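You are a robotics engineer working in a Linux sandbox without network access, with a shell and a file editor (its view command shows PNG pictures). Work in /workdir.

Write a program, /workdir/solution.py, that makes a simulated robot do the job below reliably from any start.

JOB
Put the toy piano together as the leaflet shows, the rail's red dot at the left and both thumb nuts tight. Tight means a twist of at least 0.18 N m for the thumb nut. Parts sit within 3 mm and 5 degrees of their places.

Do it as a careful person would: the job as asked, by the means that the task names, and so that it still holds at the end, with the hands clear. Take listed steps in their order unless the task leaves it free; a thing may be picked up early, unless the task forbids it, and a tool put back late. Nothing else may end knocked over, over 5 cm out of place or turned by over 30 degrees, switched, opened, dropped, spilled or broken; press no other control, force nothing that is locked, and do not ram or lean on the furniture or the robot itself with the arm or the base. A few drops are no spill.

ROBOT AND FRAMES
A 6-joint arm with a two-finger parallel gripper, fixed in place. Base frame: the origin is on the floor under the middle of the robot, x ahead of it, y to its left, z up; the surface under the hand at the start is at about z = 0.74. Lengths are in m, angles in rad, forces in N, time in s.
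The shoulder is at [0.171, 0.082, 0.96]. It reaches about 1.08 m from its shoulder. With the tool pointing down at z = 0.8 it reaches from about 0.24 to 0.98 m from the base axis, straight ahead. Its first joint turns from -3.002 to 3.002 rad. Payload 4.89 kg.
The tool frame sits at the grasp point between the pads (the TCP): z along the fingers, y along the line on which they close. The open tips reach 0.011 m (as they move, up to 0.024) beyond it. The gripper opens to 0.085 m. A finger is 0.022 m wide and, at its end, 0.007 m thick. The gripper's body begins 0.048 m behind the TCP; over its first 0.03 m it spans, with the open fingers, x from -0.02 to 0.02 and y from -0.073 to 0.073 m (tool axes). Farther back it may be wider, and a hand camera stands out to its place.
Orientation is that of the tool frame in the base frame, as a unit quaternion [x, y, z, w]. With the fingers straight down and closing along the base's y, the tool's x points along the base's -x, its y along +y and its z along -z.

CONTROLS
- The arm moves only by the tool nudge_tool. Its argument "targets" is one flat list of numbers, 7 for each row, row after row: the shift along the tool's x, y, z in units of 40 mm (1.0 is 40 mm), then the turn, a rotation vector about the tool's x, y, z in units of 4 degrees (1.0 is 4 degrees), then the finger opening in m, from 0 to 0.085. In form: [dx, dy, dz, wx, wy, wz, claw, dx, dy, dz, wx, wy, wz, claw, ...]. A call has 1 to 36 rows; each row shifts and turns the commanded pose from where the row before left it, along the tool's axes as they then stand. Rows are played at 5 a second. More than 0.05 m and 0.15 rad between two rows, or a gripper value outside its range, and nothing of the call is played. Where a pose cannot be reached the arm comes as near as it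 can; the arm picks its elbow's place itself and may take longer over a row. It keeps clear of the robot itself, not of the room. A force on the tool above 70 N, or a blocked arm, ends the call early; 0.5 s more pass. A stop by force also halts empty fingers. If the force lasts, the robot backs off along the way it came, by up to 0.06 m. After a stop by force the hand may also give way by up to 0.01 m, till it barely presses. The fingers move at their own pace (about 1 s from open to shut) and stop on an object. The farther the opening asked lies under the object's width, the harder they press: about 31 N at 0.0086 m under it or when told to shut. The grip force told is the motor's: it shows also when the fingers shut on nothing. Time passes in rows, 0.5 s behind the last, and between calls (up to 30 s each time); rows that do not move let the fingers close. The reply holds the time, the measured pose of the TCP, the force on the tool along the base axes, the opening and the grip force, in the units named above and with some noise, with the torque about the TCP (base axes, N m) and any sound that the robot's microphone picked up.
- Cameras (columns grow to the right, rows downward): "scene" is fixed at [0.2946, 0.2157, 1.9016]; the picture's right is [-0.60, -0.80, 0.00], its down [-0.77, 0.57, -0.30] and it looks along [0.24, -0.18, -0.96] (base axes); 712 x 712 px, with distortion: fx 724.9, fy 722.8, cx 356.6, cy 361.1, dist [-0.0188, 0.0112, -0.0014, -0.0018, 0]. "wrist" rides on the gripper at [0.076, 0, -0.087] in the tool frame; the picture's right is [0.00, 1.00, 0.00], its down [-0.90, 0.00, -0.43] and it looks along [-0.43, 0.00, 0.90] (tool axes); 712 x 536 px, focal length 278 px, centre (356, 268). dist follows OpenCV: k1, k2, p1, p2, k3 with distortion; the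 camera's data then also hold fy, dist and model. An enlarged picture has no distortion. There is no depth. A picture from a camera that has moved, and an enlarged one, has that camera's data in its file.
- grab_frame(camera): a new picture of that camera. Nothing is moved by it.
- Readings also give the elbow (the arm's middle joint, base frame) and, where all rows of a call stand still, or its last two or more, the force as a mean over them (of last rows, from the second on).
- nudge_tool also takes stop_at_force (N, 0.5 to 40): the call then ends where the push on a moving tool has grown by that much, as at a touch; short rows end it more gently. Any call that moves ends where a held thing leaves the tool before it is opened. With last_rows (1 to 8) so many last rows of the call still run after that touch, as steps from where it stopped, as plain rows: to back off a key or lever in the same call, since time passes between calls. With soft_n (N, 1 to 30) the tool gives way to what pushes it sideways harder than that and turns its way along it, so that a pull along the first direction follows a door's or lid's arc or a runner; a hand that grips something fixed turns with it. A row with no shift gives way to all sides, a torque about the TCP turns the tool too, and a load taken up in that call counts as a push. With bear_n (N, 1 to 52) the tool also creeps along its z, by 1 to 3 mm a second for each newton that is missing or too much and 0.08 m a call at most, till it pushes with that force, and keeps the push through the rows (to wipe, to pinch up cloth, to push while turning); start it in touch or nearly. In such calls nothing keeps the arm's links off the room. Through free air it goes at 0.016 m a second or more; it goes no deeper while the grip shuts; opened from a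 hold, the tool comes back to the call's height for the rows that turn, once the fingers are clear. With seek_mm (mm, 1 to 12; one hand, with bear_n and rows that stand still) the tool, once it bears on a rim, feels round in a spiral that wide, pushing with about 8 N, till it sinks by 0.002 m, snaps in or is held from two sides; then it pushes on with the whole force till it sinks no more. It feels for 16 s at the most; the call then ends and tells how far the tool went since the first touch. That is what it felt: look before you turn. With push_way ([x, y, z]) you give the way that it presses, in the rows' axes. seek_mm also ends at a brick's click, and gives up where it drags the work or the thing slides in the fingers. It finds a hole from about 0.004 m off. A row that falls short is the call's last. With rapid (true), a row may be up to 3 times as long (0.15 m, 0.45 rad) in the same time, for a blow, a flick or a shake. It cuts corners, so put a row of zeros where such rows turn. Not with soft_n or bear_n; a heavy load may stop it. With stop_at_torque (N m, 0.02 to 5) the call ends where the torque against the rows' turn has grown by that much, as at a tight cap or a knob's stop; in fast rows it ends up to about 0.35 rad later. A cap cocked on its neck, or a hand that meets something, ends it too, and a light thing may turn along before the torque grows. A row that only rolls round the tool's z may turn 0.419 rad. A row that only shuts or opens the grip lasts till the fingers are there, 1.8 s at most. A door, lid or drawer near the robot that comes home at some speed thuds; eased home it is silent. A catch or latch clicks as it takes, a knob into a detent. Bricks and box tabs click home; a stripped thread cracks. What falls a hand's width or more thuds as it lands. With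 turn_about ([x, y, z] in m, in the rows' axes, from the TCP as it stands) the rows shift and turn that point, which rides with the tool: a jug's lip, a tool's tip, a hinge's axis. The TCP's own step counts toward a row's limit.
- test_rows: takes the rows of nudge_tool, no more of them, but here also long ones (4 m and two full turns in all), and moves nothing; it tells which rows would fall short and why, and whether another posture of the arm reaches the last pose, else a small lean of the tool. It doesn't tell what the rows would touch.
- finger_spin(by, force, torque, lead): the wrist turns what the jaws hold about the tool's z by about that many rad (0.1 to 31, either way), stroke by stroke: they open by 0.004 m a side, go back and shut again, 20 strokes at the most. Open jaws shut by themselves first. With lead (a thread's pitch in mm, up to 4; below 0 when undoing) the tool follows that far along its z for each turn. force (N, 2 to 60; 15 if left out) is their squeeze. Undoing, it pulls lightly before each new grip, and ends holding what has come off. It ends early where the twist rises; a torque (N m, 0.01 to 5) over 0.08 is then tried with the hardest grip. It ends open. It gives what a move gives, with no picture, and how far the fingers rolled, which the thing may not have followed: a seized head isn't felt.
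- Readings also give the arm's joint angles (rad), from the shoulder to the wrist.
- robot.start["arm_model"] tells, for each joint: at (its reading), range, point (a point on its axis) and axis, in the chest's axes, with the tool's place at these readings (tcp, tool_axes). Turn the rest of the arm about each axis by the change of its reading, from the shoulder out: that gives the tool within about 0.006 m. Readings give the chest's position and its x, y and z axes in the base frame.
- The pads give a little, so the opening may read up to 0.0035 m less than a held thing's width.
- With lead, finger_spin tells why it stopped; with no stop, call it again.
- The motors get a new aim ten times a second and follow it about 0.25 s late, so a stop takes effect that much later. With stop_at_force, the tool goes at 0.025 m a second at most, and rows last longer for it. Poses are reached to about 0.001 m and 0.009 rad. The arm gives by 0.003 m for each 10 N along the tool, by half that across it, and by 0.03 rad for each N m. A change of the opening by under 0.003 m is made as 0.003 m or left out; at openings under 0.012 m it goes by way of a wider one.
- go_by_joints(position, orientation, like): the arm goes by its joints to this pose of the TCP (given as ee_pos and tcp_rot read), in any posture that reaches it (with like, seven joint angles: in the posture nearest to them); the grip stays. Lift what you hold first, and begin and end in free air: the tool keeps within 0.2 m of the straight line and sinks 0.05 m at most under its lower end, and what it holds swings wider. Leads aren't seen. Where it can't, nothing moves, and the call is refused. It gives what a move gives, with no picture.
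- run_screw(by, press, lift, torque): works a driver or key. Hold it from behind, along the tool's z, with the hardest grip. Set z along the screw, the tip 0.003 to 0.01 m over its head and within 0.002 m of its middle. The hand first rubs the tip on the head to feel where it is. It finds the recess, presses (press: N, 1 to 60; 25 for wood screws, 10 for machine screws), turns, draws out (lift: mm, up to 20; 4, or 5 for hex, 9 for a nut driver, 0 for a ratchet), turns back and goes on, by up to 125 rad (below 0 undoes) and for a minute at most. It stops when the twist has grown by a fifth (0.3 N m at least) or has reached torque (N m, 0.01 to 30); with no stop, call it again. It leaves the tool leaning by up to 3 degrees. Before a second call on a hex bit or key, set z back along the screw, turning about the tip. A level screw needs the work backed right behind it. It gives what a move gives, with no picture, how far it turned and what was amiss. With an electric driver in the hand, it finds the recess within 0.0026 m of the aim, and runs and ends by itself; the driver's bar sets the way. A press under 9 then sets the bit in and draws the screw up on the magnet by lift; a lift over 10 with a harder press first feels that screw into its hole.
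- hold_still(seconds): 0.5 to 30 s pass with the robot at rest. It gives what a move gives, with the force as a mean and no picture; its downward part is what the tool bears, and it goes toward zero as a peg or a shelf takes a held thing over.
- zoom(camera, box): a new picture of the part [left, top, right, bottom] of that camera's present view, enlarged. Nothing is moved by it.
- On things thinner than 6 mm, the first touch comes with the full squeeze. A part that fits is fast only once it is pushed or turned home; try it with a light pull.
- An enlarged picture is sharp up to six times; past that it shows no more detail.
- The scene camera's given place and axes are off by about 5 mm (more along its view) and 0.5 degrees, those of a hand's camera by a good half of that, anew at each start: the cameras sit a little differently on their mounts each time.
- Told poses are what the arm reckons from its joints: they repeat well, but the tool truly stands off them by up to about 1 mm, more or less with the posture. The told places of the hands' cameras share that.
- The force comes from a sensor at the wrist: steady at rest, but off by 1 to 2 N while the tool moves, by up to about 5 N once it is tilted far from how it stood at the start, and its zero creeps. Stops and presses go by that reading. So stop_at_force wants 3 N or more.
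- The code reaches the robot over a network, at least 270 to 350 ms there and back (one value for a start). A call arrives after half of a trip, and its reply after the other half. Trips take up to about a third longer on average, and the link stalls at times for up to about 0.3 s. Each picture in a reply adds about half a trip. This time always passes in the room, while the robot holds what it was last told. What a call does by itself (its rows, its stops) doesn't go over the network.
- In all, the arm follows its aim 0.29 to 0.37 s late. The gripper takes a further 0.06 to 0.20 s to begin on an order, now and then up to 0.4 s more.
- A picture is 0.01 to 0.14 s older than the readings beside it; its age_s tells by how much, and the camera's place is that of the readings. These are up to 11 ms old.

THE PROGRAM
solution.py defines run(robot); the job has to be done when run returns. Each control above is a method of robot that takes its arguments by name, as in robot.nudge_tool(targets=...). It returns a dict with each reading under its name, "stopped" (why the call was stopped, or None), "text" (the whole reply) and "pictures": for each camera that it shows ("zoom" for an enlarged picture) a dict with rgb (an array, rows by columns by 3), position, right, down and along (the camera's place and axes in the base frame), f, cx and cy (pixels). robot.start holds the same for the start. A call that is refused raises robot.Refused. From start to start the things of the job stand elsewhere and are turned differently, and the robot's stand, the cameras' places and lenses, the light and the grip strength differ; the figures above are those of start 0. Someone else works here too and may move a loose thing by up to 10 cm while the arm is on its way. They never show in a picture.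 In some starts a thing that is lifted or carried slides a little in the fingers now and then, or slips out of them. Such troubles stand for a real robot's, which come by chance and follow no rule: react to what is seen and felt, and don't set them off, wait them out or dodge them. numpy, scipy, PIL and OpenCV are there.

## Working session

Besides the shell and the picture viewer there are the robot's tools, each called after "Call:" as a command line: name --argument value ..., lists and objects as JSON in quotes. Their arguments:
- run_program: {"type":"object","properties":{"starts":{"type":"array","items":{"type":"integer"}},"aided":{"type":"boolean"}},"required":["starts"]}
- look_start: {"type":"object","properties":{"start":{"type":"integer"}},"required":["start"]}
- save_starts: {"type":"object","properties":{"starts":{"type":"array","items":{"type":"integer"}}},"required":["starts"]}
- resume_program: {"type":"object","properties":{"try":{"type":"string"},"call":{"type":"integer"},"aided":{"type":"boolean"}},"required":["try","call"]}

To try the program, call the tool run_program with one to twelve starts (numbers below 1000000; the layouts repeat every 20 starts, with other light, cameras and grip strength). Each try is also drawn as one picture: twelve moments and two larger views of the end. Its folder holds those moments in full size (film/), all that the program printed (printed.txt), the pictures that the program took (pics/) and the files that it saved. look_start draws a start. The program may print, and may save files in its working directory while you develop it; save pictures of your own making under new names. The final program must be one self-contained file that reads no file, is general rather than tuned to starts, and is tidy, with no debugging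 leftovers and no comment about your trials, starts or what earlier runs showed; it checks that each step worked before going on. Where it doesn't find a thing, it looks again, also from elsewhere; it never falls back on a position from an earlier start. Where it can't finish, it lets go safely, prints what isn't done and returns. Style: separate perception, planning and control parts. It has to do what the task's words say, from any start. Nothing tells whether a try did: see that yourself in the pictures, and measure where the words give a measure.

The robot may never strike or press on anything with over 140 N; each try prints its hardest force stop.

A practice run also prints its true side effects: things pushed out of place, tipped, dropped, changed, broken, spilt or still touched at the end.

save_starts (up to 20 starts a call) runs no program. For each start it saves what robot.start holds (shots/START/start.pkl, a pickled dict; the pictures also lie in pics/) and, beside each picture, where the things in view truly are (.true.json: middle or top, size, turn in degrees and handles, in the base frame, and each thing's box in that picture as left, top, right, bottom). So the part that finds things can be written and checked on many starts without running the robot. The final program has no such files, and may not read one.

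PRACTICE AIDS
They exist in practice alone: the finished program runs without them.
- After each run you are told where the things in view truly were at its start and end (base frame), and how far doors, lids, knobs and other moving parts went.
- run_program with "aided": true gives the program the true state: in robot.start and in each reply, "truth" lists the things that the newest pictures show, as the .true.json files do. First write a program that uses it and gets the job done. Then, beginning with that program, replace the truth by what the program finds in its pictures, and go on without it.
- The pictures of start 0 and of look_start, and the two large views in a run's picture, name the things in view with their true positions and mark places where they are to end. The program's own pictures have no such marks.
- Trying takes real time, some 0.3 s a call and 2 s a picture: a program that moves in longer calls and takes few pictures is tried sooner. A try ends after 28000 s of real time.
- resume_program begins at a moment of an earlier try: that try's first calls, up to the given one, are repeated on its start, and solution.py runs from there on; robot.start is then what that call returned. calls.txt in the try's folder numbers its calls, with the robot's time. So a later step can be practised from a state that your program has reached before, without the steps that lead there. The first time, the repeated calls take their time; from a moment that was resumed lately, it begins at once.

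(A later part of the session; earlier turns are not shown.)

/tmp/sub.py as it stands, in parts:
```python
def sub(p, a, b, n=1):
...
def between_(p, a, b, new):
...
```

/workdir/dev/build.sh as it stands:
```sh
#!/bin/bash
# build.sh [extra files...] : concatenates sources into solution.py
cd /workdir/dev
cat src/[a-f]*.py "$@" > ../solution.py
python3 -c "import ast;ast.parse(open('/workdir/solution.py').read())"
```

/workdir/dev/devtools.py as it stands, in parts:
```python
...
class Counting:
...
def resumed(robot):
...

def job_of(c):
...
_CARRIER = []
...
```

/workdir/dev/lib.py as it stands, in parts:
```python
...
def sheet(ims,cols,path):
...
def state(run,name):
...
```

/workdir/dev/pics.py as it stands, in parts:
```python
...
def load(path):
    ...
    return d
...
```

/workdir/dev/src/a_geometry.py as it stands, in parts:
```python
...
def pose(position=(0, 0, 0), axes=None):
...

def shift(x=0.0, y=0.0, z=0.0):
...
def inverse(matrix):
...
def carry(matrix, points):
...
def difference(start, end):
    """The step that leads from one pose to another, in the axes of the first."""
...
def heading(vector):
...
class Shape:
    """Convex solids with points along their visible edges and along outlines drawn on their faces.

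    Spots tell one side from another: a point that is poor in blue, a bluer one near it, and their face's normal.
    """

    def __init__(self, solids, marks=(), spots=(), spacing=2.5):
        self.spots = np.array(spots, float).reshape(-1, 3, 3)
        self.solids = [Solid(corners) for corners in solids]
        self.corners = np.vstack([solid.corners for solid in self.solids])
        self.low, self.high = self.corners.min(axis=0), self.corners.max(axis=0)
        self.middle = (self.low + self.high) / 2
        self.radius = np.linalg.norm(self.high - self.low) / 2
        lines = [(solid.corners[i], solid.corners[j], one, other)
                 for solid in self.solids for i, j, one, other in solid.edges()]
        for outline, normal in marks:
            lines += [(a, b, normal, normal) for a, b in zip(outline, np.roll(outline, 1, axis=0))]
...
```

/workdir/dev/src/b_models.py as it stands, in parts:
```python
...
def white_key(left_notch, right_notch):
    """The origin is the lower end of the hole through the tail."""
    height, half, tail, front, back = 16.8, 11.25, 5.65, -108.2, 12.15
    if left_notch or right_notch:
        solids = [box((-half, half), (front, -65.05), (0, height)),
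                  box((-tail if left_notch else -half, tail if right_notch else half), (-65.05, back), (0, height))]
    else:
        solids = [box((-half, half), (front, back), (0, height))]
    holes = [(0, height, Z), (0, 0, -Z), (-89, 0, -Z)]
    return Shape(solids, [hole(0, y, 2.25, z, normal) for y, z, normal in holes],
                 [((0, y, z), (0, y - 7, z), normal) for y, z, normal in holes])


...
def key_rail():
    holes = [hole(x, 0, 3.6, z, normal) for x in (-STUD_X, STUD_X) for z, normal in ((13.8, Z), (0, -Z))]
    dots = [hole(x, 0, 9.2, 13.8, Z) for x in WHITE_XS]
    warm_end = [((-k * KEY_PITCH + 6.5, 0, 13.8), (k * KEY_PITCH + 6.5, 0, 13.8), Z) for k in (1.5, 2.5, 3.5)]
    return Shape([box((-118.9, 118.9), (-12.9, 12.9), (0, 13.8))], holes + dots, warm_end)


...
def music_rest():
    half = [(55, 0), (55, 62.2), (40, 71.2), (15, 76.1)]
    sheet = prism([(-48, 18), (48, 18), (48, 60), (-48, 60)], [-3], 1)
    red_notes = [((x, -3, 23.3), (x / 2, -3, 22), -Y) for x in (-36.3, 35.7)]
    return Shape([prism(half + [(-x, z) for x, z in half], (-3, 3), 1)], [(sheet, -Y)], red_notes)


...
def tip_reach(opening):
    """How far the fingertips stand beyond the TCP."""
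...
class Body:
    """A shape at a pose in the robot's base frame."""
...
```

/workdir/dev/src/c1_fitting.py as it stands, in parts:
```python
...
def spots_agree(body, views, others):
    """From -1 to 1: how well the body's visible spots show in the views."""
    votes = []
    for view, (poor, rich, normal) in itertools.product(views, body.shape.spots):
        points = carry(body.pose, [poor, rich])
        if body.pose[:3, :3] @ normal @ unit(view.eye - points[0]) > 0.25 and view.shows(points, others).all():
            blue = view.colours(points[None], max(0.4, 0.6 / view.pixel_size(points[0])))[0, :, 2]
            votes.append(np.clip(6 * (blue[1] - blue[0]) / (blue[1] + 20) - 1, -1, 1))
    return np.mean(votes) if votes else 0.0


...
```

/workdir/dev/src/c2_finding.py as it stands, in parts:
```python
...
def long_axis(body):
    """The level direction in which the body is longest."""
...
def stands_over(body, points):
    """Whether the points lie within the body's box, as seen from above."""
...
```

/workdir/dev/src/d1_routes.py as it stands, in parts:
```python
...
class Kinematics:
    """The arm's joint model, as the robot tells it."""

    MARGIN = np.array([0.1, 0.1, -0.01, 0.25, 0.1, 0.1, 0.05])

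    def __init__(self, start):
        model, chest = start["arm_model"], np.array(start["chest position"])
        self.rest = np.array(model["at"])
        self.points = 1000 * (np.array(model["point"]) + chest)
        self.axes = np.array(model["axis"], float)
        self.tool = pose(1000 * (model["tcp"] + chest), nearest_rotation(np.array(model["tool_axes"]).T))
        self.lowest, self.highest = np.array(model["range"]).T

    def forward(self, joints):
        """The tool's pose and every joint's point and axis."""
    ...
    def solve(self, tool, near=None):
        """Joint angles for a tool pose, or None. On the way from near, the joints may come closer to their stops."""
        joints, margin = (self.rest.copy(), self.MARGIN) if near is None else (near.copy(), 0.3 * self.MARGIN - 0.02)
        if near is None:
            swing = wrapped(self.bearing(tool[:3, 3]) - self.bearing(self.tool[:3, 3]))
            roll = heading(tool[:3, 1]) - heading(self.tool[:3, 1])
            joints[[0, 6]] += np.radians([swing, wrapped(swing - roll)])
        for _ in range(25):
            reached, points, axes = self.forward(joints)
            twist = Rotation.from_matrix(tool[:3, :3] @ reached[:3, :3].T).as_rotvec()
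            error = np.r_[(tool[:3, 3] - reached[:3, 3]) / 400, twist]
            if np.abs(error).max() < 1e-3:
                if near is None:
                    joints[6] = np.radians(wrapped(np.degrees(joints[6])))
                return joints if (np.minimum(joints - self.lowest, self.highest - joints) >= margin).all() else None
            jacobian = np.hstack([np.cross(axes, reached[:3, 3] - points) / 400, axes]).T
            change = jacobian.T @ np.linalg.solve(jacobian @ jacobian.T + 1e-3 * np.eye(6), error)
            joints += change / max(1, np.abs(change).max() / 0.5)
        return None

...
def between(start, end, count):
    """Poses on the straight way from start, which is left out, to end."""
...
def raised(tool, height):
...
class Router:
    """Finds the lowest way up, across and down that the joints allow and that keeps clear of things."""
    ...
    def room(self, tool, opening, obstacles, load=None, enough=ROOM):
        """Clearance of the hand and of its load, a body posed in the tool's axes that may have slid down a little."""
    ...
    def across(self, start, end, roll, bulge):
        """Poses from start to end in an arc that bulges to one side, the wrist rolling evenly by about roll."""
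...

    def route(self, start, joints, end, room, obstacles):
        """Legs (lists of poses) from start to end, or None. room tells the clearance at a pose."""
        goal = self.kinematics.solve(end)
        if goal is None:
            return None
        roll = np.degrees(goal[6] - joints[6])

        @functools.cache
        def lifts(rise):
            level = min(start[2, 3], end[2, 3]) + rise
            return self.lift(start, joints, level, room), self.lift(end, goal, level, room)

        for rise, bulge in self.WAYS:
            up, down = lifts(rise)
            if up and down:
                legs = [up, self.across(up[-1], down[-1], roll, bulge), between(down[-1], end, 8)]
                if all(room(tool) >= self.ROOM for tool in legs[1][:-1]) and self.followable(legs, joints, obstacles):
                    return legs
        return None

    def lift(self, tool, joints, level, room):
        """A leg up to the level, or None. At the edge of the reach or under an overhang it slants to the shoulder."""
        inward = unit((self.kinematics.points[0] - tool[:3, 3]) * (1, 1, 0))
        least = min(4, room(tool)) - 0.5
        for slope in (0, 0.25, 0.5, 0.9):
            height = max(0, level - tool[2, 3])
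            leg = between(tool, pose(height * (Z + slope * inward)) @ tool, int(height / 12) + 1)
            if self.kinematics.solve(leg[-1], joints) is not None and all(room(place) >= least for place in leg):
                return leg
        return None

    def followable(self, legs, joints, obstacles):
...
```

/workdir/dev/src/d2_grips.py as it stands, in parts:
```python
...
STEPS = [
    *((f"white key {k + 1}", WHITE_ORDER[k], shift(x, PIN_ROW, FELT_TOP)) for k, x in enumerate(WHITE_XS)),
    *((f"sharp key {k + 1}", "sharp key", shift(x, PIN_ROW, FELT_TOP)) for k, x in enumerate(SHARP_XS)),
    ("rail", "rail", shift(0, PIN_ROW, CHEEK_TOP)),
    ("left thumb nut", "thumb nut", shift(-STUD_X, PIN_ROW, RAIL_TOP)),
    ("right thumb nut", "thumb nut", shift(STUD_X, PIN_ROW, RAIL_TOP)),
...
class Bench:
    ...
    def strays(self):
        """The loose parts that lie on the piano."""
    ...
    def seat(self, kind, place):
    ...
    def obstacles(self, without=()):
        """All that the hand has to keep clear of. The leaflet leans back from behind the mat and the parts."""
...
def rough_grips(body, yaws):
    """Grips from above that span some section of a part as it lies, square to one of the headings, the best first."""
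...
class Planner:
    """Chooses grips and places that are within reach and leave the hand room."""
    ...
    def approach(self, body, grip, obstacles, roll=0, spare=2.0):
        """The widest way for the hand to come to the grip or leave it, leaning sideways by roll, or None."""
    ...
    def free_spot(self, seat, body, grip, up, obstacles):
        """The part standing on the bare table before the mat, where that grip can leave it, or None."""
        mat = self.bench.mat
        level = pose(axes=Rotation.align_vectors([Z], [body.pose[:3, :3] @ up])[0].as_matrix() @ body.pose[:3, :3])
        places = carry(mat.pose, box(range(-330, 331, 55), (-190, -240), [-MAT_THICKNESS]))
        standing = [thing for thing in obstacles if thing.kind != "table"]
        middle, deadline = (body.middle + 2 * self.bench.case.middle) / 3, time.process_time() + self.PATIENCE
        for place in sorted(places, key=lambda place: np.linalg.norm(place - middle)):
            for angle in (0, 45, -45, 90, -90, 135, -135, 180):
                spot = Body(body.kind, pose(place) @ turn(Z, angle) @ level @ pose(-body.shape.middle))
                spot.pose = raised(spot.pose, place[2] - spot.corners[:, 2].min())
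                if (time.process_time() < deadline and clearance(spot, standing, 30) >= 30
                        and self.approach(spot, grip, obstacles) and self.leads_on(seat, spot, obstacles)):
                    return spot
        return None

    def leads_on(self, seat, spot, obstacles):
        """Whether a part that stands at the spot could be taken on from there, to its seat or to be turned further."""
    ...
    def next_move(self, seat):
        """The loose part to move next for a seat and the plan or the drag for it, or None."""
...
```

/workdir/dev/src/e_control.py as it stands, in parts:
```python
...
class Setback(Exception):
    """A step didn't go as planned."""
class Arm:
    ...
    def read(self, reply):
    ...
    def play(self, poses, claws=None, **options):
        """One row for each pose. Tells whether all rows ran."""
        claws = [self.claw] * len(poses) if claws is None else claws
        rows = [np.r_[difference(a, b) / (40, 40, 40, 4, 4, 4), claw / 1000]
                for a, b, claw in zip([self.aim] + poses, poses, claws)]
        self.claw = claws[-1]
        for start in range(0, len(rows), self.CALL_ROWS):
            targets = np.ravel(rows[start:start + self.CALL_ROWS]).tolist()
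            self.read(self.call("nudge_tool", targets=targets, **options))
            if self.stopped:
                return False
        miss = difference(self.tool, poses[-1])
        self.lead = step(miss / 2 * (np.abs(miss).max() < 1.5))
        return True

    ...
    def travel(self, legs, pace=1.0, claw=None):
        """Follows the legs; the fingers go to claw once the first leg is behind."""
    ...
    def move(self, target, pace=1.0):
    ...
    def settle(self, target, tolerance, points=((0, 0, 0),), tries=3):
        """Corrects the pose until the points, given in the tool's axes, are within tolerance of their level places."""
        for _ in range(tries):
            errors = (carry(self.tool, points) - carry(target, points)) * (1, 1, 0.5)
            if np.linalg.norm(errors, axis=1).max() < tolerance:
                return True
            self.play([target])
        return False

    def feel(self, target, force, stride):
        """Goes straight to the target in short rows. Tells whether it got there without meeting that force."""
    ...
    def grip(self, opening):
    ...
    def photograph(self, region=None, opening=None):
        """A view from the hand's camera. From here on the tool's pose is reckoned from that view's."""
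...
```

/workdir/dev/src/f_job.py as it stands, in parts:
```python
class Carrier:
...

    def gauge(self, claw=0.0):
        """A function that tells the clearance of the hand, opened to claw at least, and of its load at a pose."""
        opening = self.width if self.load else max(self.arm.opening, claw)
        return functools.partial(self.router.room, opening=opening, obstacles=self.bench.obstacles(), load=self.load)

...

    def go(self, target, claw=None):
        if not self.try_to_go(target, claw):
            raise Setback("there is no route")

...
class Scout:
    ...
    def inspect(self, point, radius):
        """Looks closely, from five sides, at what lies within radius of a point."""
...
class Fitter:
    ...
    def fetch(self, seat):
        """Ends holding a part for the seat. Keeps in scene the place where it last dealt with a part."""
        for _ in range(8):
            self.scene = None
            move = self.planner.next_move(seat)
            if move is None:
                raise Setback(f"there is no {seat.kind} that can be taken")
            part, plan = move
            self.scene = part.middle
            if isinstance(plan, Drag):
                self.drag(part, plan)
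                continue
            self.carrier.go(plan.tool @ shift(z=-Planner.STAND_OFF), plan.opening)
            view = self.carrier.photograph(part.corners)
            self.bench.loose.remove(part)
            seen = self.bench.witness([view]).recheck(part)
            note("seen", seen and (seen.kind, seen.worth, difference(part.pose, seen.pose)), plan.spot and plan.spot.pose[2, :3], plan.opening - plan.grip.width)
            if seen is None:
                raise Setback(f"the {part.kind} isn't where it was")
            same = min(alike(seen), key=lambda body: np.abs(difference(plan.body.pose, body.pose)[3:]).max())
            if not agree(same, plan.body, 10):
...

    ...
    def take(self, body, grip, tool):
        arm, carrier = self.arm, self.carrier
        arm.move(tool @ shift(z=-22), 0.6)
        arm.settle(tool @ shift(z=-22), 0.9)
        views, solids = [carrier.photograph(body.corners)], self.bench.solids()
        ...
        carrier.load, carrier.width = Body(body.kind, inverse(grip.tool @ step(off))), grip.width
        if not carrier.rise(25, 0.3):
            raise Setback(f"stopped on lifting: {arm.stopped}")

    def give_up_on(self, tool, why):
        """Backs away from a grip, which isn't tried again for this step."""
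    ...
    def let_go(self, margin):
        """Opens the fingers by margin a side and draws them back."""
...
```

```bash
cd /workdir; cat > /tmp/t29.py <<'E'
exec(open('/workdir/dev/lib.py').read())
def note(*a): pass
b=state('025_start300',157); pl=Planner(Router(b.kin),b); part=b.strays[0]; L=inverse(b.case.pose)@part.pose; print(L, carry(inverse(b.case.pose),part.corners))
ob=b.obstacles(without=[part]); G=rough_grips(part,heading(long_axis(part))+np.array([0,90])); print(len(G))
res=[]
for g in G:
    t=part.pose@g.tool; r=pl.router.room(t,g.width,ob,enough=3); r2=pl.router.room(t,g.width+8,ob,enough=3)
    res.append((r,r2,g.width,*carry(inverse(b.case.pose),carry(t,(0,0,tip_reach(g.width)))),t[2,2]))
for r in sorted(res,key=lambda r:-r[1])[:8]: print(np.array(r))
E
ls runs/025_start300 | grep -E "shot_15"; python3 /tmp/t29.py
```

```text
shot_150.pkl
shot_152.pkl
shot_154.pkl
shot_157.pkl
shot_159.pkl
[[ 0.62  0.17 -0.77 91.46]
 [-0.12  0.99  0.12  2.02]
 [ 0.78  0.01  0.63 31.75]
 [ 0.    0.    0.    1.  ]] [[  66.01 -103.23   21.43]
 [  53.14 -101.16   32.02]
 [  73.38  -60.72   22.06]
 [  60.51  -58.65   32.65]
 [  79.94 -105.91   38.89]
 [  67.07 -103.84   49.48]
 [  87.32  -63.4    39.53]
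 [  74.44  -61.33   50.12]
 [  76.85  -61.39   26.41]
 [  63.98  -59.32   37.  ]
 [  90.04   14.67   27.55]
 [  77.17   16.74   38.14]
 [  83.85  -62.73   35.18]
 [  70.97  -60.66   45.77]
 [  97.04   13.32   36.32]
 [  84.16   15.4    46.91]]
194
[   3.      2.83   27.22   66.48 -103.87   27.85   -0.87]
[   3.      2.83   27.22   66.48 -103.87   27.85   -0.87]
[  3.     2.82  27.22  67.24 -99.5   30.47  -0.87]
[  3.     2.82  27.22  67.24 -99.5   30.47  -0.87]
[  2.27   2.76  27.22  67.8  -96.25  30.85  -0.71]
[  2.27   2.76  27.22  67.8  -96.25  30.85  -0.71]
[  3.     2.67  27.22  68.   -95.1   33.04  -0.87]
[  3.     2.67  27.22  68.   -95.1   33.04  -0.87]
```

View /workdir/runs/025_start311/film.png

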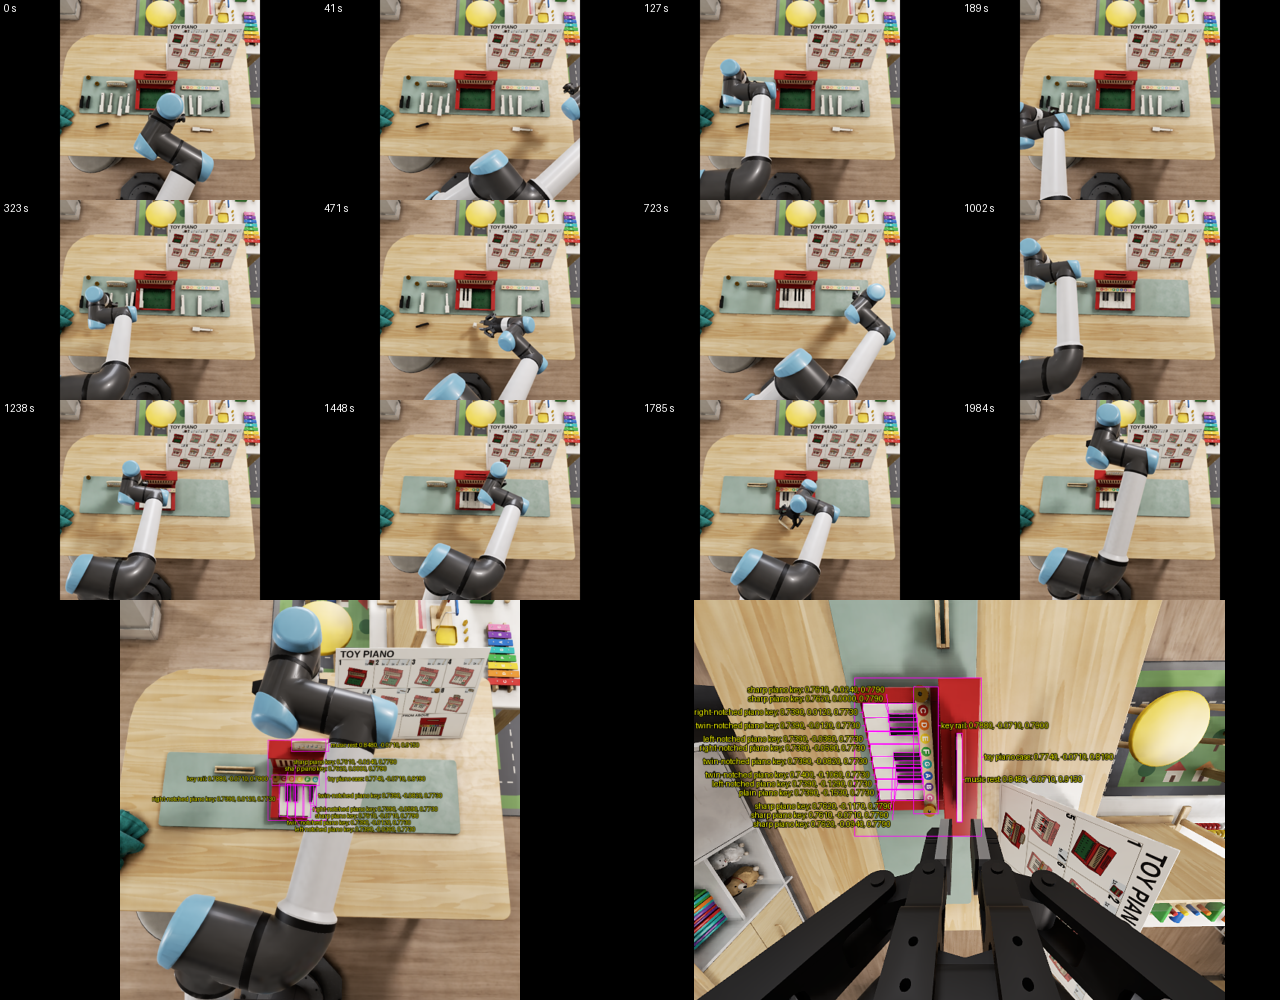

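```bash
cd /workdir; python3 - <<'E'
from PIL import Image
import glob
im=Image.open('runs/025_start311/film.png'); print(im.size)
a=im.crop((250,720,350,780)).resize((800,480),Image.LANCZOS)
b=Image.open('runs/025_start305/film.png').crop((230,700,380,790)).resize((800,480),Image.LANCZOS)
m=Image.new('RGB',(1600,480)); m.paste(a,(0,0)); m.paste(b,(800,0)); m.save('/tmp/v.png')
print(len(glob.glob('runs/*/pics/*.png')), len(glob.glob('shots/*/pics/*.png')), glob.glob('pics/*')[:5])
E
```

```text
(1280, 1000)
5 40 []
```

View /tmp/v.png

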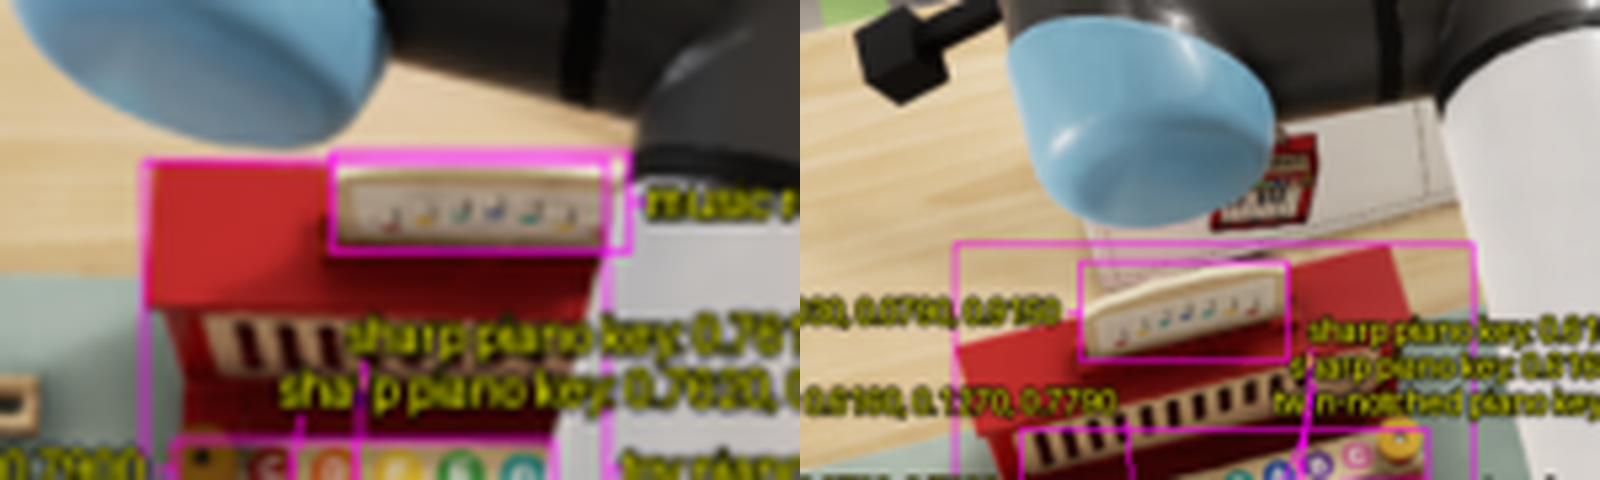

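```bash
cd /workdir; awk '/^304 time/,/^309 time/' runs/025_start315/texts.txt | grep -v "^force\|^torque\|^grip_w\|^finger\|^chest" | cut -c1-400 | head -30; python3 - <<'E'
exec(open('/workdir/dev/lib.py').read())
b=state('025_start315',305); print(b.kin.lowest,b.kin.highest); print(b.kin.points, b.kin.axes, b.kin.rest)
pl=Planner(Router(b.kin),b); seat=b.seat(*STEPS[12][1:]); part,plan=pl.next_move(seat); print(part.middle, plan.tool)
for back in (55,22,0):
    j=b.kin.solve(plan.tool@shift(z=-back)); print(j, b.kin.forward(j)[1][3:].round())
print(b.kin.forward(b.arm['joints'])[1].round())
E
```

```text
304 time: 617.0
ee_pos: [0.0694, -0.659, 0.8101]
tcp_rot: [0.329, 0.891, -0.116, 0.289]
joint angles: [-1.977, 0.606, 0.0, 1.953, 2.794, 0.976, -1.197]
elbow: [-0.0289, -0.225, 1.3089]
out of reach, approached as far as the arm can: row 10 (row 10: the arm would meet the robot's body; short by 0.045 m and 0.087 rad)
joints allow a turn about the tool's z of: [4.189, -1.745]
306 time: 618.8
ee_pos: [0.0681, -0.6604, 0.8091]
tcp_rot: [0.329, 0.891, -0.116, 0.289]
joint angles: [-1.979, 0.609, 0.0, 1.95, 2.793, 0.976, -1.199]
elbow: [-0.0298, -0.226, 1.309]
out of reach, approached as far as the arm can: row 1 (row 1: the arm would meet the robot's body; short by 0.006 m and 0.017 rad)
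joints allow a turn about the tool's z of: [4.189, -1.745]
308 time: 620.3
ee_pos: [0.0682, -0.6603, 0.8091]
tcp_rot: [0.33, 0.891, -0.117, 0.289]
joint angles: [-1.979, 0.609, 0.0, 1.95, 2.793, 0.977, -1.199]
elbow: [-0.0298, -0.226, 1.309]
out of reach, approached as far as the arm can: row 1 (row 1: the arm would meet the robot's body; short by 0.005 m and 0.0 rad)
joints allow a turn about the tool's z of: [4.189, -1.745]
309 time: 623.6
[-2.97 -1.66  0.    0.03 -1.15 -2.97 -3.05] [2.97 1.95 0.   2.86 4.76 2.97 3.05]
[[  59.8   -0.1  959.9]
 [ 187.6  -52.1  959.9]
 [ 187.6  -52.1  959.9]
 [ -41.7 -268.3 1273.7]
 [-188.  -627.9 1328. ]
 [ -70.4 -675.7 1328. ]
 [-108.1 -768.4 1228.1]] [[ 0.    0.    1.  ]
 [ 0.93 -0.38  0.  ]
 [ 0.    0.    0.  ]
 [ 0.93 -0.38  0.  ]
 [-0.93  0.38  0.  ]
 [ 0.38  0.93 -0.  ]
 [-0.   -0.   -1.  ]] [-1.96  0.74  0.    0.69  1.43  1.57 -1.96]
[  19.18 -720.31  745.2 ] [[  -0.54    0.63    0.56   13.95]
 [   0.44    0.78   -0.45 -716.05]
 [  -0.72   -0.     -0.69  759.72]
 [   0.      0.      0.      1.  ]]
[-2.14  0.73  0.    1.81  2.66  0.78 -1.41] [[ -86. -242. 1277.]
 [-206. -429.  954.]
 [ -98. -498.  954.]
 [ -96. -627.  897.]]
[-2.1   0.79  0.    1.78  2.73  0.78 -1.35] [[ -87. -265. 1258.]
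 [-193. -447.  928.]
 [ -84. -511.  928.]
 [ -78. -642.  874.]]
[-2.07  0.84  0.    1.76  2.77  0.78 -1.32] [[ -86. -280. 1244.]
 [-185. -459.  910.]
 [ -74. -520.  910.]
 [ -65. -652.  858.]]
[[  60.   -0.  960.]
 [ 187.  -55.  960.]
 [ 187.  -55.  960.]
 [ -29. -225. 1309.]
 [-115. -423.  982.]
 [   2. -473.  982.]
 [   7. -603.  925.]]
```

```bash
cd /workdir; grep -c "out of reach" runs/02[3-5]*/texts.txt | grep -v ":0"; for f in runs/0*/texts.txt; do grep -B2 "out of reach" $f | grep -v "^elbow\|^--" | paste - - | sed 's/out of reach, approached as far as the arm can://' | cut -c1-170 | awk -v f=$f '{print substr(f,6,12), $0}' | sort -u | head -4; done | head -50
```

```text
runs/023_start229/texts.txt:2
runs/024_start254/texts.txt:1
runs/025_start307/texts.txt:1
runs/025_start315/texts.txt:55
016_start0/t joint angles: [-0.908, 1.286, 0.0, 0.099, 1.0, 1.047, 0.593]	 row 13 (row 13: joint 3 at its end (1 is at the shoulder); short by 0.019 m and 0.087 rad)
019_start102 joint angles: [-0.389, 1.286, 0.0, 0.108, 1.227, 1.709, 1.976]	 row 3 (row 3: joint 3 at its end (1 is at the shoulder); short by 0.009 m and 0.0 rad)
019_start135 joint angles: [-1.894, 0.321, 0.0, 1.571, 1.85, 1.44, -1.89]	 row 7 (row 7: the arm would meet the robot's body; short by 0.017 m and 0.0 rad)
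019_start135 joint angles: [-1.897, 0.318, 0.0, 1.574, 1.847, 1.436, -1.89]	 row 7 (row 7: the arm would meet the robot's body; short by 0.017 m and 0.0 rad)
019_start135 joint angles: [-1.897, 0.326, 0.0, 1.607, 2.07, 1.525, -0.319]	 row 8 (row 8: the arm would meet the robot's body; short by 0.004 m and 0.0 rad)
019_start135 joint angles: [-1.96, 0.565, 0.0, 1.691, 2.498, 1.141, -1.04]	 row 1 (row 1: the arm would meet the robot's body; short by 0.005 m and 0.0 rad)
020_start207 joint angles: [-0.398, 1.25, 0.0, 0.068, 1.482, 1.55, 3.035]	 row 2 (row 2: joint 3, 6 at its end (1 is at the shoulder); short by 0.008 m and 0.0 rad)
020_start207 joint angles: [-0.398, 1.288, 0.0, 0.019, 1.466, 1.548, 3.035]	 row 3 (row 3: joint 3, 6 at its end (1 is at the shoulder); short by 0.014 m and 0.0 rad)
020_start207 joint angles: [-0.398, 1.302, 0.0, 0.019, 1.475, 1.553, 3.035]	 row 2 (row 2: joint 3, 6 at its end (1 is at the shoulder); short by 0.01 m and 0.0 rad)
020_start213 joint angles: [-1.897, 0.314, 0.0, 1.58, 1.854, 1.438, -1.895]	 row 7 (row 7: the arm would meet the robot's body; short by 0.019 m and 0.0 rad)
020_start219 joint angles: [-1.894, 0.377, 0.0, 2.046, 2.766, 1.213, -0.78]	 row 7 (row 7: the arm would meet the robot's body; short by 0.0 m and 0.052 rad)
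022_start135 joint angles: [-1.93, 0.26, 0.0, 1.651, 1.876, 1.436, -1.833]	 row 8 (row 8: the arm would meet the robot's body; short by 0.005 m and 0.0 rad)
022_start135 joint angles: [-1.932, 0.26, 0.0, 1.651, 1.876, 1.436, -1.833]	 row 1 (row 1: the arm would meet the robot's body; short by 0.015 m and 0.0 rad)
022_start135 joint angles: [-1.936, 0.257, 0.0, 1.656, 1.88, 1.433, -1.833]	 row 8 (row 8: the arm would meet the robot's body; short by 0.005 m and 0.0 rad)
022_start135 joint angles: [-1.936, 0.257, 0.0, 1.658, 1.881, 1.433, -1.831]	 row 1 (row 1: the arm would meet the robot's body; short by 0.015 m and 0.0 rad)
022_start213 joint angles: [-1.899, 0.316, 0.0, 1.581, 1.85, 1.436, -1.885]	 row 7 (row 7: the arm would meet the robot's body; short by 0.02 m and 0.0 rad)
022_start213 joint angles: [-1.937, 0.257, 0.0, 1.662, 1.881, 1.435, -1.833]	 row 1 (row 1: the arm would meet the robot's body; short by 0.015 m and 0.0 rad)
023_start229 joint angles: [-1.909, 0.318, 0.0, 2.021, 2.414, 1.094, -1.414]	 row 12 (row 12: the arm would meet the robot's body; short by 0.001 m and 0.14 rad)
023_start229 joint angles: [-1.911, 0.319, 0.0, 2.018, 2.403, 1.089, -1.438]	 row 12 (row 12: the arm would meet the robot's body; short by 0.0 m and 0.14 rad)
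024_start254 joint angles: [-0.183, -0.103, 0.0, 2.78, 3.196, 1.086, -0.658]	 row 15 (row 15: the arm would meet the robot's body; short by 0.003 m and 0.105 rad)
025_start307 joint angles: [-1.895, 0.475, 0.0, 2.351, 2.936, 0.813, -1.407]	 row 12 (row 12: the arm would meet the robot's body; short by 0.012 m and 0.017 rad)
025_start315 joint angles: [-1.895, 0.321, 0.0, 1.618, 2.073, 1.529, -0.314]	 row 8 (row 8: the arm would meet the robot's body; short by 0.008 m and 0.0 rad)
025_start315 joint angles: [-1.899, 0.312, 0.0, 1.583, 1.847, 1.438, -1.89]	 row 7 (row 7: the arm would meet the robot's body; short by 0.021 m and 0.0 rad)
025_start315 joint angles: [-1.941, 0.297, 0.0, 2.129, 2.126, 1.019, -2.121]	 row 2 (row 2: the arm would meet the robot's body; short by 0.004 m and 0.052 rad)
025_start315 joint angles: [-1.943, 0.297, 0.0, 2.129, 2.126, 1.019, -2.121]	 row 8 (row 8: the arm would meet the robot's body; short by 0.004 m and 0.07 rad)
```

```bash
cd /workdir; python3 - <<'E'
exec(open('/workdir/dev/lib.py').read())
import re
ev=[]
for f in sorted(glob.glob('runs/0*/texts.txt')):
    t=open(f).read(); d=os.path.dirname(f)
    js={m for m in re.findall(r'joint angles: \[(.*)\]\nelbow.*\nout of reach.*robot.s body',t)}
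    if not js or not os.path.exists(d+'/state_survey.pkl'): continue
    b=state(os.path.basename(d),'survey'); k=int(d.split('start')[1]); st=pickle.load(open(f'shots/{k%20}/start.pkl','rb'))
    seen=[]
    for j in js:
        j=np.array(eval(j))
        if any(np.abs(j-s).max()<.1 for s in seen): continue
        seen.append(j); T,p,a=b.kin.forward(j)
        print(d[5:],j[[0,1,3,4,5]],'pan at',p[0,:2].round(),'elb',p[3].round(),'w1',p[4].round(),'cam',np.round(np.array(st['pictures']['scene']['position'])*1000))
E
```

```text
019_start135 [-1.96  0.56  1.69  2.5   1.14] pan at [60. -0.] elb [ -20. -213. 1319.] w1 [-135. -494. 1071.] cam [-123. -438. 2182.]
019_start135 [-1.9   0.33  1.61  2.07  1.52] pan at [60. -0.] elb [  23. -131. 1362.] w1 [ -94. -479. 1224.] cam [-123. -438. 2182.]
019_start135 [-1.89  0.32  1.57  1.85  1.44] pan at [60. -0.] elb [  24. -130. 1363.] w1 [ -94. -482. 1239.] cam [-123. -438. 2182.]
020_start213 [-1.9   0.31  1.58  1.85  1.44] pan at [60.  0.] elb [  24. -127. 1364.] w1 [ -95. -479. 1240.] cam [ 186. -321. 1882.]
020_start219 [-1.89  0.38  2.05  2.77  1.21] pan at [60.  0.] elb [  17. -150. 1355.] w1 [ -65. -395. 1060.] cam [ 230. -278. 1948.]
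022_start135 [-1.97  0.57  1.67  2.47  1.12] pan at [60. -0.] elb [ -22. -215. 1317.] w1 [-139. -498. 1072.] cam [-123. -438. 2182.]
022_start135 [-1.94  0.26  1.66  1.88  1.43] pan at [60. -0.] elb [  28. -104. 1371.] w1 [-104. -448. 1239.] cam [-123. -438. 2182.]
022_start213 [-1.94  0.26  1.66  1.88  1.44] pan at [60.  0.] elb [  28. -103. 1371.] w1 [-104. -447. 1237.] cam [ 186. -321. 1882.]
023_start229 [-1.91  0.32  2.02  2.41  1.09] pan at [60. -0.] elb [  23. -128. 1364.] w1 [ -71. -394. 1091.] cam [ 136. -226. 2197.]
024_start254 [-0.18 -0.1   2.78  3.2   1.09] pan at [60.  0.] elb [  18.   15. 1383.] w1 [ 191.  -17. 1032.] cam [ 281.  176. 1912.]
025_start307 [-1.9   0.47  2.35  2.94  0.81] pan at [60.  0.] elb [   5. -187. 1338.] w1 [ -34. -302.  965.] cam [ 367.   -3. 1894.]
025_start315 [-2.05  0.73  1.36  1.79  0.99] pan at [60. -0.] elb [ -64. -255. 1277.] w1 [-219. -557. 1080.] cam [-123. -438. 2182.]
025_start315 [-1.97  0.6   1.33  1.86  1.18] pan at [60. -0.] elb [ -28. -225. 1310.] w1 [-172. -562. 1170.] cam [-123. -438. 2182.]
025_start315 [-1.9   0.32  1.62  2.07  1.53] pan at [60. -0.] elb [  24. -129. 1363.] w1 [ -93. -476. 1222.] cam [-123. -438. 2182.]
025_start315 [-1.94  0.3   2.13  2.13  1.02] pan at [60. -0.] elb [  21. -118. 1366.] w1 [ -72. -358. 1070.] cam [-123. -438. 2182.]
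025_start315 [-1.98  0.61  1.95  2.79  0.98] pan at [60. -0.] elb [ -30. -226. 1309.] w1 [-116. -424.  981.] cam [-123. -438. 2182.]
025_start315 [-1.95  0.55  1.96  2.6   0.96] pan at [60. -0.] elb [ -17. -210. 1322.] w1 [-103. -424. 1005.] cam [-123. -438. 2182.]
025_start315 [-1.9   0.31  1.58  1.85  1.44] pan at [60. -0.] elb [  24. -126. 1364.] w1 [ -95. -478. 1239.] cam [-123. -438. 2182.]
```

View /workdir/runs/025_start315/film.png

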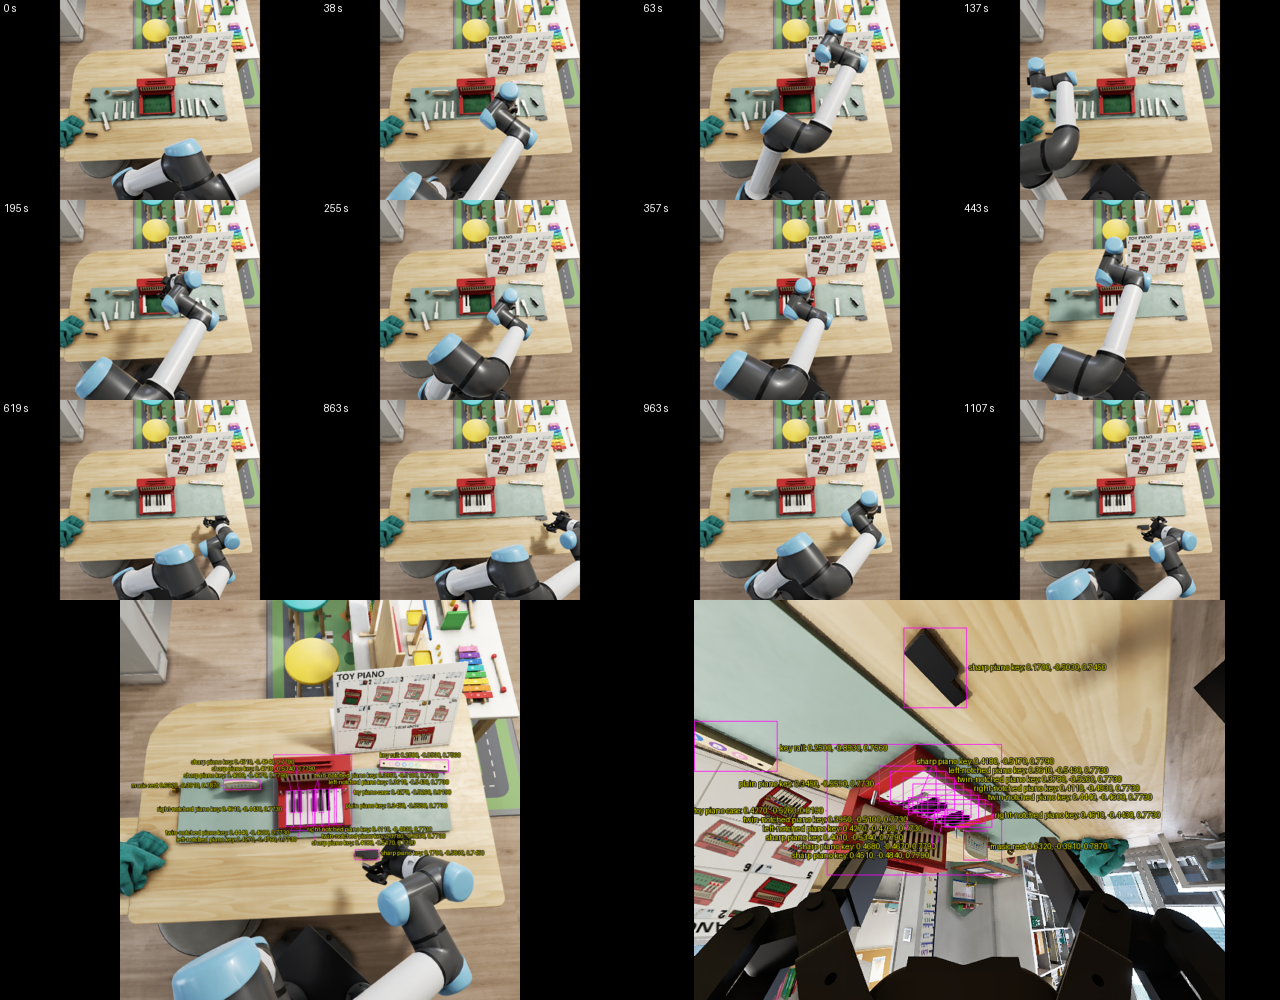

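```bash
cd /workdir; python3 - <<'E'
exec(open('/tmp/sub.py').read())
P='d1_routes.py'
sub(P,'''    MARGIN = np.array([0.1, 0.1, -0.01, 0.25, 0.1, 0.1, 0.05])
''','''    MARGIN = np.array([0.1, 0.1, -0.01, 0.25, 0.1, 0.1, 0.05])
    # For readings of the second joint, the reading of the first at which the elbow meets the robot's body.
    BODY = ((0.1, 0.25, 0.32, 0.47, 0.6, 0.73, 1.2), (-2.05, -1.93, -1.89, -1.89, -1.97, -2.05, -2.4))
''')
sub(P,'''                return joints if (np.minimum(joints - self.lowest, self.highest - joints) >= margin).all() else None
''','''                play = np.minimum(joints - self.lowest, self.highest - joints)
                play[0] = min(play[0], joints[0] - np.interp(joints[1], *self.BODY) + 0.4 * margin[0])
                return joints if (play >= margin).all() else None
''')
between_(P,'    def route(self','    def lift(self','''    def route(self, start, joints, end, rooms, obstacles):
        """Legs (lists of poses) from start to end, or None. rooms tell the clearance as the hand sets out and arrives."""
        goal = self.kinematics.solve(end)
        if goal is None:
            return None
        roll = np.degrees(goal[6] - joints[6])

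        @functools.cache
        def lifts(rise):
            level = min(start[2, 3], end[2, 3]) + rise
            return self.lift(start, joints, level, rooms[0]), self.lift(end, goal, level, rooms[-1])

        for rise, bulge in self.WAYS:
            up, down = lifts(rise)
            if up and down:
                legs = [up, self.across(up[-1], down[-1], roll, bulge), between(down[-1], end, 8)]
                if (all(room(tool) >= self.ROOM for tool in legs[1][:-1] for room in rooms)
                        and self.followable(legs, joints, obstacles)):
                    return legs
        return None

''')
P='e_control.py'
sub(P,'''            if self.stopped:
                return False
        miss = difference(self.tool, poses[-1])
''','''            miss = difference(self.tool, poses[start:start + self.CALL_ROWS][-1])
            if self.stopped or np.abs(miss).max() > 6:
                return False
''')
sub(P,'''        """One row for each pose. Tells whether all rows ran."""''','''        """One row for each pose. Tells whether the tool got to the last one, neither stopped nor falling short."""''')
sub(P,'''            if np.linalg.norm(errors, axis=1).max() < tolerance:
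                return True
            self.play([target])
        return False
''','''            if np.linalg.norm(errors, axis=1).max() < tolerance or not self.play([target]):
                return
''')
P='f_job.py'
between_(P,'    def gauge(self','    def go(self','''    def gauge(self, claw=None):
        """A function that tells the clearance of the hand, as it is or opened to claw, and of its load at a pose."""
        opening = self.width if self.load else self.arm.opening if claw is None else claw
        return functools.partial(self.router.room, opening=opening, obstacles=self.bench.obstacles(), load=self.load)

    def try_to_go(self, target, claw=None):
        """Tells whether there was a route that the arm could follow."""
        arm = self.arm
        rooms = [self.gauge()] + [self.gauge(claw)] * (claw is not None and abs(claw - arm.opening) > 2)
        legs = self.router.route(arm.tool, arm.joints, target, rooms, self.bench.obstacles())
        arrived = legs and arm.travel(legs, 0.7 if self.load else 1.0, claw)
        if legs and arm.stopped:
            raise Setback(f"stopped on the way: {arm.stopped}")
        return bool(arrived)

''')
sub(P,'''            self.carrier.go(plan.tool @ shift(z=-Planner.STAND_OFF), plan.opening)
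''','''            if not self.carrier.try_to_go(plan.tool @ shift(z=-Planner.STAND_OFF), plan.opening):
                self.planner.misses.append(plan.tool)
                continue
''')
sub(P,'''        arm.move(tool @ shift(z=-22), 0.6)
''','''        if not arm.move(tool @ shift(z=-22), 0.6):
            self.give_up_on(tool, "the arm can't get there")
''')
sub(P,'''        if not carrier.rise(25, 0.3):
            raise Setback(f"stopped on lifting: {arm.stopped}")
''','''        if stands_over(self.bench.case, body.middle):
            self.ease_out(tool)
        if not carrier.rise(25, 0.3):
            raise Setback("the part can't be lifted")

    def ease_out(self, tool):
        """Lifts the load off the piano, unless it is caught there and would take the piano along."""
        arm, force = self.arm, self.arm.force
        arm.feel(raised(tool, 20), 4, 2)
        note("  ease", arm.force - force)
        if arm.force[2] < min(force[2], 0) - 2:
            arm.move(tool, 0.2)
            self.let_go(4)
            self.give_up_on(tool, "the part is caught")
''')
P='d2_grips.py'
sub(P,'''                        and self.approach(spot, grip, obstacles) and self.leads_on(seat, spot, obstacles)):
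''','''                        and self.approach(Body(spot.kind, raised(spot.pose, 6 * grip.rough)), grip, obstacles)
                        and self.leads_on(seat, spot, obstacles)):
''')
P='a_geometry.py'
sub(P,'''    Spots tell one side from another: a point that is poor in blue, a bluer one near it, and their face's normal.
    """

    def __init__(self, solids, marks=(), spots=(), spacing=2.5):
        self.spots = np.array(spots, float).reshape(-1, 3, 3)
''','''    Spots tell one side from another: two points, their face's normal, and 1 if the first is poorer in blue, else -1.
    """

    def __init__(self, solids, marks=(), spots=(), spacing=2.5):
        self.spots = spots
''')
P='b_models.py'
sub(P,'''                 [((0, y, z), (0, y - 7, z), normal) for y, z, normal in holes])''','''                 [((0, y, z), (0, y - 7, z), normal, 1) for y, z, normal in holes]
                 + [((0, -89, height), (0, -96, height), Z, -1)])''')
sub(P,"0, 13.8), Z) for k in (1.5, 2.5, 3.5)]","0, 13.8), Z, 1) for k in (1.5, 2.5, 3.5)]")
sub(P,"(x / 2, -3, 22), -Y) for x","(x / 2, -3, 22), -Y, 1) for x")
P='c1_fitting.py'
sub(P,"for view, (poor, rich, normal) in","for view, (poor, rich, normal, sign) in")
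sub(P,"votes.append(np.clip(","votes.append(sign * np.clip(")
E
grep -n "settle(" dev/src/*.py; python3 /tmp/t29.py >/dev/null && cat > dev/x9.py <<'E'

def run(robot):
    robot = Counting(robot); c = resumed(robot); _CARRIER.append(c); job = job_of(c)
    exec(open('/workdir/dev/resume_code.txt').read(), globals(), dict(job=job, c=c, bench=job.bench))
E
cat > dev/resume.sh <<'E'
#!/bin/bash
# resume.sh TRY CALL|STATE
f=/workdir/runs/$1/shot_$2.pkl; [ -f $f ] || f=/workdir/runs/$1/state_$2.pkl; echo $f > /workdir/dev/resume.txt; python3 -c "import pickle;print('$1 call',pickle.load(open('$f','rb'))['calls'])"
E
cat > dev/resume_code.txt <<'E'
part = min(bench.loose, key=lambda b, t=c.arm.tool: np.linalg.norm(b.middle - t[:3, 3]))
note(part.kind, part.middle); c.photograph(part.corners)
c.arm.move(c.arm.tool @ shift(z=33), 0.5); c.photograph(part.corners)
job.scout.inspect(part.middle, 45)
E
dev/resume.sh 025_start302 322; dev/build.sh devtools.py x9.py
```

```text
dev/src/e_control.py:90:    def settle(self, target, tolerance, points=((0, 0, 0),), tries=3):
dev/src/f_job.py:248:        arm.settle(tool @ shift(z=-22), 0.9)
dev/src/f_job.py:256:        arm.settle(tool, 0.9)
dev/src/f_job.py:362:                arm.settle(over(way.entry, aside), 0.5, carry(carrier.load.pose, way.points), 6)
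dev/src/f_job.py:390:            arm.settle(tool, 0.7, tries=2)
025_start302 call 322
```

Call:
resume_program --try "025_start302" --call 322

```text
start 302: the program ran to its end; ended at 678 s after 13 calls; force stops 0; side effects: none; picture: runs/026_start302/film.png
truly, at the start (base frame, m): toy piano case middle [0.462, -0.491, 0.819], turned -135.0 degrees; right-notched piano key middle [0.262, -0.599, 0.757], turned -133.0 degrees; twin-notched piano key middle [0.534, -0.328, 0.757], turned -137.0 degrees; left-notched piano key middle [0.645, -0.216, 0.757], turned -133.0 degrees; right-notched piano key middle [0.571, -0.29, 0.757], turned -137.0 degrees; twin-notched piano key middle [0.174, -0.713, 0.757], turned -60.0 degrees; twin-notched piano key middle [0.609, -0.253, 0.757], turned -137.0 degrees; left-notched piano key middle [0.299, -0.562, 0.757], turned -133.0 degrees; plain piano key middle [0.225, -0.636, 0.757], turned -137.0 degrees; sharp piano key middle [0.651, -0.148, 0.763], turned 41.0 degrees; sharp piano key middle [0.75, -0.192, 0.763], turned -61.0 degrees; sharp piano key middle [0.548, -0.112, 0.754], turned 175.0 degrees; sharp piano key middle [0.099, -0.571, 0.754], turned 157.0 degrees; sharp piano key middle [0.101, -0.683, 0.763], turned 177.0 degrees; key rail middle [0.297, -0.721, 0.756], turned -135.0 degrees; music rest middle [0.668, -0.356, 0.787], turned -135.0 degrees
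truly, at the end (base frame, m): toy piano case middle [0.462, -0.491, 0.819], turned -135.0 degrees; right-notched piano key middle [0.446, -0.457, 0.773], turned -135.0 degrees; twin-notched piano key middle [0.479, -0.425, 0.773], turned -135.0 degrees; left-notched piano key middle [0.396, -0.507, 0.773], turned -135.0 degrees; right-notched piano key middle [0.496, -0.408, 0.773], turned -134.0 degrees; twin-notched piano key middle [0.413, -0.491, 0.773], turned -135.0 degrees; twin-notched piano key middle [0.429, -0.475, 0.773], turned -135.0 degrees; left-notched piano key middle [0.463, -0.441, 0.773], turned -135.0 degrees; plain piano key middle [0.379, -0.524, 0.773], turned -135.0 degrees; sharp piano key middle [0.504, -0.432, 0.779], turned -135.0 degrees; sharp piano key middle [0.75, -0.192, 0.763], turned -61.0 degrees; sharp piano key middle [0.487, -0.449, 0.779], turned -135.0 degrees; sharp piano key middle [0.181, -0.537, 0.745], turned 179.0 degrees; sharp piano key middle [0.101, -0.683, 0.763], turned 177.0 degrees; key rail middle [0.297, -0.721, 0.756], turned -135.0 degrees; music rest middle [0.668, -0.356, 0.787], turned -135.0 degrees
```

```bash
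cd /workdir; cat runs/026_start302/notes.txt; ls runs/026_start302/pics; python3 - <<'E'
exec(open('/workdir/dev/lib.py').read())
fs=sorted(glob.glob('runs/026_start302/pics/*.png'))
sheet([cv2.resize(np.array(Image.open(f).convert('RGB')),(398,300)) for f in fs],4,'/tmp/v.png')
E
```

```text
322 sharp key [101.5 -682.2 763.4]
364_zoom.json
364_zoom.png
365_zoom.json
365_zoom.png
367_zoom.json
367_zoom.png
369_zoom.json
369_zoom.png
371_zoom.json
371_zoom.png
374_zoom.json
374_zoom.png
376_zoom.json
376_zoom.png
378_zoom.json
378_zoom.png
```

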